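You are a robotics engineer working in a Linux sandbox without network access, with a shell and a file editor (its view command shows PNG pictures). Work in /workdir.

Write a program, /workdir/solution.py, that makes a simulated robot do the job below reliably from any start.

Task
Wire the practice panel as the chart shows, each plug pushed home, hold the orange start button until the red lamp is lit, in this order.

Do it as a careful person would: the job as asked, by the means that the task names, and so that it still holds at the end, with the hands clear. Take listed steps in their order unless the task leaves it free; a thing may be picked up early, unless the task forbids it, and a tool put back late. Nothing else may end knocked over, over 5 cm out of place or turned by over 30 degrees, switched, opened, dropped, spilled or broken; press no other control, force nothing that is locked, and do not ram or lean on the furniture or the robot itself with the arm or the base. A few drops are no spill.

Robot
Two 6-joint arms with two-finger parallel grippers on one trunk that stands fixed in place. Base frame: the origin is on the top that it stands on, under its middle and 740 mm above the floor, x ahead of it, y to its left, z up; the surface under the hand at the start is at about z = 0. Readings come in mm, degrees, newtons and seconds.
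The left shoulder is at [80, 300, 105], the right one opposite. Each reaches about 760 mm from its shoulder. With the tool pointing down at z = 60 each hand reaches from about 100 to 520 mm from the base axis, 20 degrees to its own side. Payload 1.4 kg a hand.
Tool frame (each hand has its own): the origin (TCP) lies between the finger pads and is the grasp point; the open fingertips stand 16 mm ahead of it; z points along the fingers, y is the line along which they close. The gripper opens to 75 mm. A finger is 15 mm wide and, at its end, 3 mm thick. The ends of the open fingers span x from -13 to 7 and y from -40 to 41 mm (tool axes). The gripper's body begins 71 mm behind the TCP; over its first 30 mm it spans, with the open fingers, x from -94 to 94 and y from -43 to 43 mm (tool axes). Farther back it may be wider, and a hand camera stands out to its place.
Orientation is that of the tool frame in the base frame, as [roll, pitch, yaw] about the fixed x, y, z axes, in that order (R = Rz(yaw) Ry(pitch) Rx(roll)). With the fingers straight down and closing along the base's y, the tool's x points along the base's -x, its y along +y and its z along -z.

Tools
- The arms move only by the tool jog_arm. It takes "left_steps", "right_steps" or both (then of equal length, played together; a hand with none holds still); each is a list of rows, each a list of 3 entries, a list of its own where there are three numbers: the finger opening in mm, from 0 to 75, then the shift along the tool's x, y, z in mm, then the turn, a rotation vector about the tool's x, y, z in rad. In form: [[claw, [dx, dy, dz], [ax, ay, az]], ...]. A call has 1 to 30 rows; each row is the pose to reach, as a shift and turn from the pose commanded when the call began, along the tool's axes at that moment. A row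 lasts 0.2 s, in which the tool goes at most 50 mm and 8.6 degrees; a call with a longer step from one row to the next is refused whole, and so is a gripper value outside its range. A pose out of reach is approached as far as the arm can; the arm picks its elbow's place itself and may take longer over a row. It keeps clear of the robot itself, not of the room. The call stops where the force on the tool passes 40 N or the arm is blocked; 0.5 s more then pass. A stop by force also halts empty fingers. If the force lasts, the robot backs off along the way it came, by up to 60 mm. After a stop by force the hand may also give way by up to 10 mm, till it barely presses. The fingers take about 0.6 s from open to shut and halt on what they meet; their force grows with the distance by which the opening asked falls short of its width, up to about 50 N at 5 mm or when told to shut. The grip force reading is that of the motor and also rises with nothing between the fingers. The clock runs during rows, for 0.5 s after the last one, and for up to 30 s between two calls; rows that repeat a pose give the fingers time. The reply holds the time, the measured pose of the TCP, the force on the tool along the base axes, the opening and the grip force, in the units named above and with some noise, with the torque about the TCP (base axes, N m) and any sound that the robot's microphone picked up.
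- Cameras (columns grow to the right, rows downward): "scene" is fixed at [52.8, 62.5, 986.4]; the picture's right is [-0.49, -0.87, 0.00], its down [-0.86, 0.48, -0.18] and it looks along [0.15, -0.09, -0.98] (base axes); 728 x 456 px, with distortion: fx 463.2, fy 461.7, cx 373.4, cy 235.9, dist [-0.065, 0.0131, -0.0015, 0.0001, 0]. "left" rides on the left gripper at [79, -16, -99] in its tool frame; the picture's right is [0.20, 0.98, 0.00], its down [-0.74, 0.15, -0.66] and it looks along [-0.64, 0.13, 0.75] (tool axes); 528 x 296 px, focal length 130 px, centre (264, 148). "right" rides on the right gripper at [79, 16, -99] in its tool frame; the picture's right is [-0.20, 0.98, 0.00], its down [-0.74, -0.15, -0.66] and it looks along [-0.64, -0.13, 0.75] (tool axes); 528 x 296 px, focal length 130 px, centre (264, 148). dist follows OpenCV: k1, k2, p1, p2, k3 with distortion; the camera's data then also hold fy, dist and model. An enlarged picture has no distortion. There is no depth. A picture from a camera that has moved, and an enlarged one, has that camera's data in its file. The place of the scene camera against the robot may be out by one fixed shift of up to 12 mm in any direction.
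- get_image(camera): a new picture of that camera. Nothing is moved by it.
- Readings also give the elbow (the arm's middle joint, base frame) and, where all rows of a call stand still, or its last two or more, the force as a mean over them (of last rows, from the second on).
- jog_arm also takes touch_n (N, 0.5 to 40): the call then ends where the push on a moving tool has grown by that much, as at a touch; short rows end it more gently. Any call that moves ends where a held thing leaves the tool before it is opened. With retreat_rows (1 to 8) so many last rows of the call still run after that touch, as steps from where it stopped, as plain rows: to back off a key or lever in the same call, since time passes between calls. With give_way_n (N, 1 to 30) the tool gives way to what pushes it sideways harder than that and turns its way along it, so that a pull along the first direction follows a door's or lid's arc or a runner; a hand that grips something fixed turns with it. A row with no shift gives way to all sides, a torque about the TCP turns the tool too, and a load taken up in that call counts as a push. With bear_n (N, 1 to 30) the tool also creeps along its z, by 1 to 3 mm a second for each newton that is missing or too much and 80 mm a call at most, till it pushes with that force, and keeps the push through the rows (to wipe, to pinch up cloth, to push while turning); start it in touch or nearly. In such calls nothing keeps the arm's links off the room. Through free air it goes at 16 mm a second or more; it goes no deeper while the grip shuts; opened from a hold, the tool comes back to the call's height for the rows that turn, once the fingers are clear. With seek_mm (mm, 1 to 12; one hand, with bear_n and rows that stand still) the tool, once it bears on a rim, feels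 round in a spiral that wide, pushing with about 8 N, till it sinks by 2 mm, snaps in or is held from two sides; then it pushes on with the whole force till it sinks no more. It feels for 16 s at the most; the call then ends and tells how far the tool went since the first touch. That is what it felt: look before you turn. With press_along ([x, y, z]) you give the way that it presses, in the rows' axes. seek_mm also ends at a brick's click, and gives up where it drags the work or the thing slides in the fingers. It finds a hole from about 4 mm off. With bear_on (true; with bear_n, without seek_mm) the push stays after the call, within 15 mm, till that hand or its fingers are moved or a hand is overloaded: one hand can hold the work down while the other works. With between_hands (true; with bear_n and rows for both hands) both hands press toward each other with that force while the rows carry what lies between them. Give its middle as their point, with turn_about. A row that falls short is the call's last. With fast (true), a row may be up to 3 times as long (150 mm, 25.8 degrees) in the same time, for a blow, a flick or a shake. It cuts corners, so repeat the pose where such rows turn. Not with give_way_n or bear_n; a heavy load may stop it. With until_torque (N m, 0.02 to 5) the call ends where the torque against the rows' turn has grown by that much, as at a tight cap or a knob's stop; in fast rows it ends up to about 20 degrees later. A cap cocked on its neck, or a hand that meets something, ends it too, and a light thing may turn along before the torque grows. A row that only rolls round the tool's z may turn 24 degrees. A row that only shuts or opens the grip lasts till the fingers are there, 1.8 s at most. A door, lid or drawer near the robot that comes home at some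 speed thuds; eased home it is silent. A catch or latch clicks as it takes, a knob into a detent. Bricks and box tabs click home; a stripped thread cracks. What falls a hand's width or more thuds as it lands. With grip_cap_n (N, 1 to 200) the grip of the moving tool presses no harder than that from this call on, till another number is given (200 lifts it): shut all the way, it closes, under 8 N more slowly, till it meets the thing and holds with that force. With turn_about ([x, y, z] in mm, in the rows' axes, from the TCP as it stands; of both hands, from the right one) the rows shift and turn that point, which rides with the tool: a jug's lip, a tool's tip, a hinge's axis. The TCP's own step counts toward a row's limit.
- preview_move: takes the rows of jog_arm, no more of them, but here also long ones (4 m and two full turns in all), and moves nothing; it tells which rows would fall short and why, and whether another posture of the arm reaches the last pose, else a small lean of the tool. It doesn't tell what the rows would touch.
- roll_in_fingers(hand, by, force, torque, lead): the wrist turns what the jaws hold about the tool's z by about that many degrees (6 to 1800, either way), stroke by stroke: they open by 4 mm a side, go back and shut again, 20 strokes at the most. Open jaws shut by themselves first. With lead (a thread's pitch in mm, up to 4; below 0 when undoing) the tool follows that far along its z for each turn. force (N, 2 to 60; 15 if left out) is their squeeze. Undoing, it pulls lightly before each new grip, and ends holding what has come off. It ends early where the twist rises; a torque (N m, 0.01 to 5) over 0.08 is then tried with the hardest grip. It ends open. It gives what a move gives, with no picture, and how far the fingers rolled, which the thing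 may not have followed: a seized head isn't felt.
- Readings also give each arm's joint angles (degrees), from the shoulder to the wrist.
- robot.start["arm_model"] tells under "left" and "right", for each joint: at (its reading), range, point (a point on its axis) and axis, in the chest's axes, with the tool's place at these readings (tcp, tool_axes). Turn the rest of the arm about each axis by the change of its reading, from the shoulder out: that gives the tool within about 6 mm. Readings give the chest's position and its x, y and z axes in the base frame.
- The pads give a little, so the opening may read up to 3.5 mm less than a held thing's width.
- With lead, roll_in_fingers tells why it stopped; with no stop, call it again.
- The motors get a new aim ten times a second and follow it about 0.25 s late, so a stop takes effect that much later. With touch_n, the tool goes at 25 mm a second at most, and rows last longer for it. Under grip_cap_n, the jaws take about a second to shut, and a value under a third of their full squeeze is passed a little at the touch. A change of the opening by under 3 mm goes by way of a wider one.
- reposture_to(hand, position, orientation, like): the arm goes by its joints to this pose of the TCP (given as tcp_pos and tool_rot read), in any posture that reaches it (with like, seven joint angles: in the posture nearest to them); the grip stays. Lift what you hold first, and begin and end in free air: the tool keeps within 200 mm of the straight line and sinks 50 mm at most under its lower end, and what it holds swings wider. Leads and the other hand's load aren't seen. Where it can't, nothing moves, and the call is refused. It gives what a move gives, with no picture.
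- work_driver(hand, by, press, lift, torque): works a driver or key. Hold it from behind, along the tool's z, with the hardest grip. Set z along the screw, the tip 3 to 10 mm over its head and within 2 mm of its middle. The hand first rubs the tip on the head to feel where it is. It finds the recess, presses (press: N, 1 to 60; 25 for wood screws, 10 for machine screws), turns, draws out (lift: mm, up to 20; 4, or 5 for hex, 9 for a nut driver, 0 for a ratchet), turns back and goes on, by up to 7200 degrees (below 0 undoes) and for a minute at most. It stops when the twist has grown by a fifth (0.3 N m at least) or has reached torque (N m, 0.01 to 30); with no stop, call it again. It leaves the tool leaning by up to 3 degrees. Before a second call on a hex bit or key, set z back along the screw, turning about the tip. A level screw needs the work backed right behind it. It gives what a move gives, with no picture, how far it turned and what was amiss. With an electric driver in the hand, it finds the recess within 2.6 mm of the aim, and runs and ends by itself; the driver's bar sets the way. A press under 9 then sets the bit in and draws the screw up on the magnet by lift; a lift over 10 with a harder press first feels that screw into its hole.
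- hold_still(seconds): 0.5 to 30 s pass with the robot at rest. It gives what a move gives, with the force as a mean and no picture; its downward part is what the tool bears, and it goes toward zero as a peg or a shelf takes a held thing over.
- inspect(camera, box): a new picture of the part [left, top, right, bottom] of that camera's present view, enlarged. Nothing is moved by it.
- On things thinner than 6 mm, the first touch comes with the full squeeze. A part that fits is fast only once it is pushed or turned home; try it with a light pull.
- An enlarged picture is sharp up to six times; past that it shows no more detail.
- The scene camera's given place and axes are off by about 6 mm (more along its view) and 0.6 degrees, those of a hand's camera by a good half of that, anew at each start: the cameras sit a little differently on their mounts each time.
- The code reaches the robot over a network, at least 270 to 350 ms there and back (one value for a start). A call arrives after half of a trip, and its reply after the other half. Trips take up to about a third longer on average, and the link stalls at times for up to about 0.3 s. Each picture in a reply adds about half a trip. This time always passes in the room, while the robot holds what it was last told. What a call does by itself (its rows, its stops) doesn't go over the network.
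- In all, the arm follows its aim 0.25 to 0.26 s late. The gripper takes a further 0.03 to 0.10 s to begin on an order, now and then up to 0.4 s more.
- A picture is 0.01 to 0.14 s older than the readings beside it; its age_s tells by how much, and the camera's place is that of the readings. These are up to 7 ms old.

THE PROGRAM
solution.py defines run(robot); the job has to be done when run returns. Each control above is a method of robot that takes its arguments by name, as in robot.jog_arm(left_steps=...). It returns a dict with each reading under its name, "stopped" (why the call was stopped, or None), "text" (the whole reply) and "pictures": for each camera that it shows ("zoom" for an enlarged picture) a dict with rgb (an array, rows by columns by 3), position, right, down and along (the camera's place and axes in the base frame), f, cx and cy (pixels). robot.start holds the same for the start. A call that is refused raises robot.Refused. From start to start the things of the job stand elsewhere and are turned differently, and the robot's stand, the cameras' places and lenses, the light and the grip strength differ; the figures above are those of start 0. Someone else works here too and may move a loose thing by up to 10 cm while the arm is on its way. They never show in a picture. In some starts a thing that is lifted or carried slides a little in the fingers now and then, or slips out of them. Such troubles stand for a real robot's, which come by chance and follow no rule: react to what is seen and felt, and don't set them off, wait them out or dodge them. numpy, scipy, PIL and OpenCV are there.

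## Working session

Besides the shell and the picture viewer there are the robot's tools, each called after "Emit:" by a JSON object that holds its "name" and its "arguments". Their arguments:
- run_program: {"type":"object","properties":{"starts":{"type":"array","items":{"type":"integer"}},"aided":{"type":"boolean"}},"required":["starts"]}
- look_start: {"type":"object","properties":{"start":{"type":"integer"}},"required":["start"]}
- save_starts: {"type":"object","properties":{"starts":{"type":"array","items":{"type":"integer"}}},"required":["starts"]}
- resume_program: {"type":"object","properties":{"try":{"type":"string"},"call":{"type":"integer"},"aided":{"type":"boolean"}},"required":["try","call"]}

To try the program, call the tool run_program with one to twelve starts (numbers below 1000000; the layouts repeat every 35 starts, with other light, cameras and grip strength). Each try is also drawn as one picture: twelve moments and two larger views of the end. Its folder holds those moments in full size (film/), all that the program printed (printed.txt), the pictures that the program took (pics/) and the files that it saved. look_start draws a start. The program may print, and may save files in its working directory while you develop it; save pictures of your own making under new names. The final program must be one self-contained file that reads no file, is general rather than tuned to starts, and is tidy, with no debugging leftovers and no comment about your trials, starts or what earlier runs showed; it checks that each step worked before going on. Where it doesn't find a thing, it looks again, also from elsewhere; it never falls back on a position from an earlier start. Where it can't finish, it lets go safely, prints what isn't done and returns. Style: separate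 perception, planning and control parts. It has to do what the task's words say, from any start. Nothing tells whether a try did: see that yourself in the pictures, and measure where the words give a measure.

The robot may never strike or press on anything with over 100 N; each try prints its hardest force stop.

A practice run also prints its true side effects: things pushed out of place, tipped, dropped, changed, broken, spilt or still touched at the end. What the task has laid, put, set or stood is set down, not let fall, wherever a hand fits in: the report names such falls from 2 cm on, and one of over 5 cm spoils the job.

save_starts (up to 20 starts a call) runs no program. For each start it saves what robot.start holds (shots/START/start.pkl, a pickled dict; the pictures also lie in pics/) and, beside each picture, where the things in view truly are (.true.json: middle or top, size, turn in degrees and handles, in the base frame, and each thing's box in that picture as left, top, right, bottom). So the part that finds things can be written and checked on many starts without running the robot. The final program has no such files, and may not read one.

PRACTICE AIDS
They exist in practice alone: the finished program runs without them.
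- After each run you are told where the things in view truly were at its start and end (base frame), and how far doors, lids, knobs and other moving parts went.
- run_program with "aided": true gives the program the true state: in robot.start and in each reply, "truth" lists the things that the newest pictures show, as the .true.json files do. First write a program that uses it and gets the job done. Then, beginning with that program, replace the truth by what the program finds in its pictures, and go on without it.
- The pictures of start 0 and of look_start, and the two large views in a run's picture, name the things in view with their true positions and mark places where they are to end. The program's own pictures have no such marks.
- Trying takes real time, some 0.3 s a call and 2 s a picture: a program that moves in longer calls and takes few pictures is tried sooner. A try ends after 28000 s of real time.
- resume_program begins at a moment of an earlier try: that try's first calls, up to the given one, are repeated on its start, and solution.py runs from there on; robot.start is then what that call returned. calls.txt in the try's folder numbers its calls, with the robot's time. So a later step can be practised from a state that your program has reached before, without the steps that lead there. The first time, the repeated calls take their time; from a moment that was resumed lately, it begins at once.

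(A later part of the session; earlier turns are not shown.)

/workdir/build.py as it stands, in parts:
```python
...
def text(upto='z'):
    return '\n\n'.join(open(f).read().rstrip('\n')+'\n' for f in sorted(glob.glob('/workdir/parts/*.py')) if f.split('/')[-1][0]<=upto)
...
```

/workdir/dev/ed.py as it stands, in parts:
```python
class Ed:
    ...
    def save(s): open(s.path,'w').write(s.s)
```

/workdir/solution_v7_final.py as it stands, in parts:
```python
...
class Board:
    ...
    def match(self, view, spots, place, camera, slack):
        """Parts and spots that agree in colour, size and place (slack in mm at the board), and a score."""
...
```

```bash
cd /workdir && cat parts/i_job.py
```

```text
# ======================================================================================================
# The job
# ======================================================================================================

SIDES = ('left', 'right')
SCENE_DOUBT, HAND_DOUBT = (0.7, 12.0), (4.0, 20.0)
SEARCH_SPOTS = np.array([(x, side * y, 0.0) for side in (1, -1) for x, y in
                         [(0, 70), (-20, 210), (-150, 90), (140, 130), (-170, 260), (-40, 380), (130, 330), (-170, 410)]])
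PATIENCE, MOST_SETBACKS = 3, 24


@dataclass
class Step:
    """A plan for one plug: a worker takes it, and plugs it in or lays it where the plugger can take it."""
    cost: float
    failures: int
    worker: Worker
    plugger: Worker
    plug: np.ndarray
    grasp: Choice
    socket: str


class Job:
    def __init__(self, robot):
        self.rig, self.workers, self.wiring, self.lamp_lit = Rig(robot), [], None, False
        self.room = self.scene = None
        self.doubtful, self.stuck, self.looked_over = set(), set(), False
        self.last_seen, self.failed_steps, self.setbacks, self.moved = {}, [], [], []

    # --- Getting to know the place ---

    def find_robot_pose(self):
        """The robot's pose in the panel's frame. If no camera finds the panel, the arms are drawn up."""
        for _ in range(4):
            for camera, doubt in zip(('scene', *SIDES), (SCENE_DOUBT, HAND_DOUBT, HAND_DOUBT)):
                picture = self.rig.picture(camera)
                place = find_panel(View(picture, camera_pose(picture), doubt))
                if place is not None:
                    return inv(place)
            for arm in (Arm(self.rig, name, IDENTITY) for name in SIDES):
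                arm.move([arm.q + [0, -12, 0, 0, 0, 0]], 0.5)
        raise Setback('the panel was not found')

    def look_down(self, points):
        """An enlarged view from the scene camera."""
        return View(self.rig.picture('scene', self.scene, points), self.scene.pose, SCENE_DOUBT)

    def note_chart(self, view):
        place, wiring = read_chart(view)
        self.room.chart = place if self.room.chart is None else self.room.chart
        self.wiring = self.wiring or wiring

    def study_chart(self):
        """Read the chart with the scene camera, or else with the hands' cameras from several places."""
        for attempt in range(3):
            if self.room.chart is None:
                sheet = cube(np.mean(CHART_ZONE, 0), np.ptp(CHART_ZONE, axis=0) / 2)
            else:
                sheet = apply(self.room.chart, [on_chart(x, y) for x in (-100, 100) for y in (-170, 170)])
            self.note_chart(self.look_down(sheet))
            for worker in self.workers:
                choices = worker.planner.outlooks(sheet.mean(0), [230.0, 290.0], 40, (55, 70, 85)) if self.wiring is None else []
                for choice in worker.planner.unlike(choices, 3)[attempt:attempt + 1]:
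                    with suppress(Setback):
                        worker.travel(choice.tool, WIDE_OPEN)
                        self.note_chart(worker.arm.look(sheet))
                    worker.rest()
            if self.wiring:
                return
        raise Setback('the chart could not be read')

    def survey(self):
        robot_pose, picture = self.find_robot_pose(), self.rig.start['pictures']['scene']
        self.room, self.scene = Room(robot_pose[:3, 3]), View(picture, robot_pose @ camera_pose(picture), SCENE_DOUBT)
        locate_on_panel(self.scene)
        self.note_chart(self.scene)
        left, right = (Arm(self.rig, name, robot_pose) for name in SIDES)
        self.workers = [Worker(self.room, left, right), Worker(self.room, right, left)]
        for worker, partner in zip(self.workers, self.workers[::-1]):
            worker.partner = partner
            worker.rest()
        for worker in self.workers:
            worker.calibrate()
            worker.rest()
        if self.wiring is None:
            self.study_chart()

    # --- Finding the loose plugs ---

    def loose_plugs(self, views, colour):
        plugs = []
        sightings = sum((find_lying_plugs(view, colour, unlikely_pixels(view, self.room)) for view in views), [])
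        for sighting in sorted(sightings, key=lambda s: -s.worth):
            if all(length(sighting.middle - other.middle) > 10 for other in plugs):
                plugs.append(sighting)
        return [sighting.pose for sighting in plugs]

    def look_around(self, spot, vantages=slice(3)):
        """Views of a place on the table from some of three sides, by the hand that gets there best."""
        options = [(worker, worker.planner.vantages(spot)) for worker in self.workers]
        worker, choices = min(options, key=lambda option: sum(choice.cost - 99 for choice in option[1]))
        worker.partner.rest()
        views = []
        for choice in choices[vantages]:
            with suppress(Setback):
                worker.travel(choice.tool, WIDE_OPEN)
                views.append(worker.sight(cube(spot * [1, 1, 0] + 30 * UP, [110, 110, 30])))
        return views

    def verify(self, plug, colour, views):
        """A list of a plug seen in some views. Where it may hang or lean it is looked at anew, and may not be found."""
        if not self.room.crowds(plug):
            return [plug]
        middle = apply(plug, PLUG_MIDDLE)
        return find_plug_in_space(self.look_around(middle), colour, self.room, middle, 48, views)

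    def search_from_above(self, colour):
        """The loose plugs of all open leads, with those of one lead verified. A guess on the table stands without that."""
        views = [self.look_down(cube(np.array([-20, y, 0]), [230, 250, 0])) for y in (200, -200)]
        found = {lead: self.loose_plugs(views, lead) for lead in self.open_leads()}
        try:
            found[colour] = [plug for guess in found[colour]
                             for plug in self.verify(guess, colour, views) or [guess] * int(guess[2, 3] < PANEL_TOP)]
        finally:
            self.clear_hands()
        self.last_seen.update({lead: plugs for lead, plugs in found.items() if plugs})
        return found

    def search_spot(self, spot, colour):
        """Look for plugs around a spot with a hand's camera: on and beside the panel from several sides."""
        def verified(guesses):
            return [plug for guess in guesses[:2] for plug in self.verify(guess, colour, views)]
        side = self.setbacks.count(colour) % 3
        views = self.look_around(spot, slice(3) if self.room.solid_distance(spot) < 100 else slice(side, side + 1))
        return verified(self.loose_plugs(views, colour)) or verified(find_plug_in_space(views, colour, self.room, spot, 120))

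    def search_by_hand(self, colour):
        """Look over the table with the hands' cameras, beginning near where the lead was last."""
        known = [plug[:3, 3] for plug in self.last_seen.get(colour, [])] + [top_of(socket) for socket in self.wiring[colour]]
        try:
            for spot in sorted(SEARCH_SPOTS, key=lambda spot: length(spot - known).min() + length(spot - known[0]) / 2):
                plugs = self.search_spot(spot, colour)
                if plugs:
                    self.last_seen[colour] = plugs
                    return plugs
            return []
        finally:
            self.clear_hands()

    # --- Wiring ---

    def open_sockets(self, colour):
        return [socket for socket in self.wiring[colour] if socket not in self.room.seated]

    def open_leads(self):
        """The leads that are still to be wired, from right to left: a finished lead's loop hangs over the sockets near it."""
        return sorted(filter(self.open_sockets, self.wiring), key=lambda c: np.mean([SOCKETS[s][1] for s in self.open_sockets(c)]))

    def anchor(self, colour):
        return next((top_of(socket) + BOOT_END * UP for socket in self.wiring[colour] if socket in self.room.seated), None)

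    def far_end(self, colour, plug, plugs):
        ends = [self.anchor(colour)] + [apply(other, [0, 0, -BOOT_END]) for other in plugs if other is not plug]
        return next((end for end in ends if end is not None), plug[:3, 3])

    def choose_step(self, colour, plugs, others):
        """The cheapest way to get one of the plugs into a socket.

        The lead draws its other plug toward the panel, so the nearer plug and the nearer socket come first."""
        steps = []
        reaches = {(plugger, socket): plugger.planner.insertions(held_plug(BEST_GRIP_ANGLE), socket, self.anchor(colour))[:1]
                   for plugger in self.workers for socket in self.open_sockets(colour)}
        for worker, plug in product(self.workers, plugs):
            failed = [who for who, where in self.failed_steps if length(where - plug[:3, 3]) < 12]
            grasps = worker.planner.grasps(plug, [other for other in others if length(other[:3, 3] - plug[:3, 3]) > 12])
            for (plugger, socket), insertions in reaches.items():
                if grasps and insertions:
                    far = length(np.mean(plugs, 0)[:3, 3] - top_of(socket)) / 10 + min(self.room.solid_distance(plug[:3, 3]), 120) / 3
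                    cost = grasps[0].cost + insertions[0].cost + far + 8 * failed.count(worker) + 12 * (plugger is not worker)
                    steps.append(Step(cost, len(failed), worker, plugger, plug, grasps[0], socket))
        return min(steps, key=lambda step: step.cost, default=None)

    def hand_over(self, worker, taker, near, others=()):
        """Lay the held plug on the table where the taker can take it well."""
        worker.check_grip()
        berths = worker.planner.berths(worker.held, near, others, worker.far_end, worker.anchor)
        if not berths:
            raise Setback(f'there is no place to lay the {worker.colour} plug down')
        worker.lay_down(taker.planner.handiest(berths, worker.held))

    def clear_hands(self, others=()):
        """Leave the hands empty and out of the way, whatever they were doing."""
        for worker in sorted(self.workers, key=lambda worker: not worker.watching):
            if worker.held is not None:
                with suppress(Setback):
                    self.hand_over(worker, worker, worker.arm.tool[:3, 3], others)
            if worker.arm.opening < RELEASE_OPENING:
                worker.let_go()
            with suppress(Setback):
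                worker.rest()

    def find_step(self, colour):
        """Find the lead's loose plugs and plan for one. Gives the step and the poses of all other loose plugs."""
        found = self.search_from_above(colour)
        step = self.choose_step(colour, found[colour], sum(found.values(), []))
        if step is None or step.failures >= 2:
            found[colour] = self.search_by_hand(colour)
            step = self.choose_step(colour, found[colour], sum(found.values(), []))
        if step is None or step.failures >= 2 and self.anchor(colour) is not None:
            self.stuck.add(colour)
            self.doubtful.update([] if found[colour] else self.open_sockets(colour))
            raise Setback(f'no loose {colour} plug was found where a hand can take it')
        worker = step.worker
        worker.colour, worker.anchor, worker.far_end = colour, self.anchor(colour), self.far_end(colour, step.plug, found[colour])
        return step, [other for other in sum(found.values(), []) if length(other[:3, 3] - step.plug[:3, 3]) > 12]

    def carry_out(self, step, others):
        """Take a plug and plug it in. One that is held barely or the wrong way round is first brought to a better place."""
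        worker, may_move = step.worker, self.moved.count(step.worker.colour) < 3
        grasp = worker.take(step.plug, step.grasp, others)
        if may_move and is_shallow(grasp) and grasp.tool[2, 3] < PANEL_TOP and worker.drag(step.plugger):
            self.moved.append(worker.colour)
            return
        worker.pick_up(grasp)
        handy = -30 < grip_angle(worker.held) < 120 and grip_place(worker.held)[0] < BODY_LENGTH - 1.5
        if step.plugger is not worker or may_move and not handy:
            self.moved.append(worker.colour)
            self.hand_over(worker, step.plugger, top_of(step.socket), others)
        elif not worker.insert(step.socket):
            self.doubtful.add(step.socket)

    def wire_one(self, colour):
        """Get one more plug of a lead into its socket, or at least to a better place."""
        step, others = self.find_step(colour)
        self.lamp_lit = self.looked_over = False
        self.stuck.discard(colour)
        try:
            self.carry_out(step, others)
        except Setback:
            self.failed_steps.append((step.worker, step.plug[:3, 3]))
            if step.worker.held is None and length(step.worker.arm.tool[:2, 3] - top_of(step.socket)[:2]) < 25:
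                self.doubtful.add(step.socket)
            raise
        finally:
            self.clear_hands(others)

    def worker_at(self, socket, errand=lambda planner: 0):
        """The worker that reaches a socket best and can best do some errand. The socket then counts as in doubt."""
        def cost(worker):
            return least_cost(worker.planner.insertions(held_plug(BEST_GRIP_ANGLE), socket)) + errand(worker.planner)
        self.room.seated.pop(socket, None)
        self.doubtful.add(socket)
        worker = min(self.workers, key=cost)
        worker.colour = next(colour for colour, pair in self.wiring.items() if socket in pair)
        worker.anchor = worker.far_end = self.anchor(worker.colour)
        return worker

    def free_plug(self, colour):
        """Get a plug that no hand can take into the open: unplug the lead, pull on it, and plug it in again."""
        socket = next(socket for socket in self.wiring[colour] if socket in self.room.seated)
        plug = self.last_seen.get(colour, [seated_plug(socket)])[0]
        worker = self.worker_at(socket, lambda planner: least_cost(planner.tows(held_plug(BEST_GRIP_ANGLE), plug)))
        self.stuck.remove(colour)
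        self.failed_steps, self.setbacks = [], [name for name in self.setbacks if name != colour]
        try:
            worker.unplug(socket)
            worker.tow(plug)
            if worker.insert(socket):
                self.doubtful.remove(socket)
        finally:
            self.clear_hands()

    def check_socket(self, socket):
        """See whether the right plug is home in a socket, and plug it in anew if it stands out."""
        worker = self.worker_at(socket)
        try:
            rise = worker.examine(socket)
            if is_home(rise):
                self.room.seated[socket] = worker.colour
            elif rise is not None:
                self.lamp_lit = self.looked_over = False
                self.room.blocked.append(socket)
                worker.unplug(socket, rise)
                if not worker.insert(socket):
                    raise Setback(f'the {worker.colour} plug is not home in socket {socket}')
            self.doubtful.remove(socket)
        finally:
            self.clear_hands()

    def look_over(self):
        """See that no lead has drawn a plug out of its socket meanwhile."""
        unseen = set(self.room.seated)
        for worker in self.workers:
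            unseen = worker.look_over(unseen)
            worker.rest()
        self.doubtful.update(unseen)
        self.looked_over = True

    # --- Starting the circuit ---

    def start_circuit(self):
        presses = [(worker, press) for worker in self.workers for press in
                   worker.planner.unlike(worker.planner.presses(top_of('START'), top_of('RUN')), 2)]
        if not presses:
            raise Setback('no hand reaches the start button')
        worker, press = sorted(presses, key=lambda option: option[1].cost)[self.setbacks.count('button') % len(presses)]
        self.looked_over = False
        try:
            self.lamp_lit = worker.hold_start(press)
        finally:
            self.clear_hands()
        if not self.lamp_lit:
            raise Setback('the red lamp did not light')

    # --- The whole ---

    def due_tasks(self):
        """What is to be done, by name. The wiring is looked over when it is whole, and again after the button."""
        tasks = {socket: partial(self.check_socket, socket) for socket in sorted(self.doubtful)}
        for colour in self.open_leads():
            if self.doubtful & set(self.wiring[colour]):
                continue
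            if colour in self.stuck and self.anchor(colour) is not None:
                tasks[f'free {colour}'] = partial(self.free_plug, colour)
            else:
                tasks[colour] = partial(self.wire_one, colour)
        if not tasks and not self.looked_over:
            return {'look': self.look_over}
        return tasks if tasks or self.lamp_lit else {'button': self.start_circuit}

    def work(self):
        """Do one task after another, putting off those that keep failing, until all is done or too much has gone wrong."""
        for _ in range(60):
            tasks = self.due_tasks()
            if not tasks or len(self.setbacks) >= MOST_SETBACKS:
                return
            name = min(tasks, key=lambda name: self.setbacks.count(name) // PATIENCE)
            try:
                tasks[name]()
            except (Setback, ValueError, cv2.error) as setback:
                print(f'Setback: {setback}.')
                self.setbacks += [name] * (PATIENCE if isinstance(setback, Blockage) else 1)

    def report(self):
        if self.wiring is None:
            return 'Not done: nothing is wired and the start button was not pressed.'
        missing = [f'{colour} plug in {socket}' for colour in self.wiring for socket in self.wiring[colour]
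                   if socket in self.doubtful or socket not in self.room.seated]
        missing += [] if self.lamp_lit else ['start button held until the red lamp is lit']
        return f"Not done: {', '.join(missing)}." if missing else 'Done: the panel is wired and the red lamp was lit.'


def run(robot):
    job = Job(robot)
    try:
        job.survey()
        job.work()
    except Setback as setback:
        print(f'Stopped: {setback}.')
    print(job.report())
```

```bash
cd /workdir && cat > dev/lamp.py <<'EOF'
"""sheet of the picture taken at the last hold_still (button held) of unaided runs"""
import sys,glob,re,os,numpy as np
from PIL import Image,ImageDraw
dirs=sorted(sum((glob.glob(f'/workdir/runs/{p}') for p in sys.argv[1:]),[]))
tiles=[]
for d in dirs:
    calls=[l.split() for l in open(d+'/calls.txt') if re.match(r'\d+ ',l)]
    kinds=[c[3] for c in calls]
    k=max(i for i,c in enumerate(kinds) if c=='hold_still')
    after=sum(c in('inspect','get_image') for c in kinds[k:])
    total=sum(c in('inspect','get_image') for c in kinds)
    pics=sorted(glob.glob(d+'/pics/*.png'),key=lambda p:int(os.path.basename(p).split('_')[0]))
    print(os.path.basename(d),len(pics),total,after,pics[-after])
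    im=Image.open(pics[-after]).convert('RGB'); im.thumbnail((300,230))
    t=Image.new('RGB',(300,245)); t.paste(im,(0,15)); ImageDraw.Draw(t).text((2,1),os.path.basename(d)+(' (pics capped)' if len(pics)<total else ''))
    tiles.append(t)
W=4;H=(len(tiles)+W-1)//W
S=Image.new('RGB',(300*W,245*H))
for i,t in enumerate(tiles): S.paste(t,(300*(i%W),245*(i//W)))
S.save('/workdir/dev/v.png')
EOF
python dev/lamp.py '036_*'
```

```text
036_start700 300 297 10 /workdir/runs/036_start700/pics/869_zoom.png
036_start701 283 280 12 /workdir/runs/036_start701/pics/854_zoom.png
036_start702 233 230 10 /workdir/runs/036_start702/pics/686_zoom.png
036_start703 281 278 10 /workdir/runs/036_start703/pics/752_zoom.png
036_start704 228 225 12 /workdir/runs/036_start704/pics/610_zoom.png
036_start705 209 206 10 /workdir/runs/036_start705/pics/588_zoom.png
036_start706 303 300 10 /workdir/runs/036_start706/pics/787_zoom.png
036_start707 248 245 12 /workdir/runs/036_start707/pics/666_zoom.png
036_start708 199 196 10 /workdir/runs/036_start708/pics/542_zoom.png
036_start709 328 325 10 /workdir/runs/036_start709/pics/924_zoom.png
036_start710 204 201 10 /workdir/runs/036_start710/pics/577_zoom.png
036_start711 215 212 10 /workdir/runs/036_start711/pics/576_zoom.png
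```

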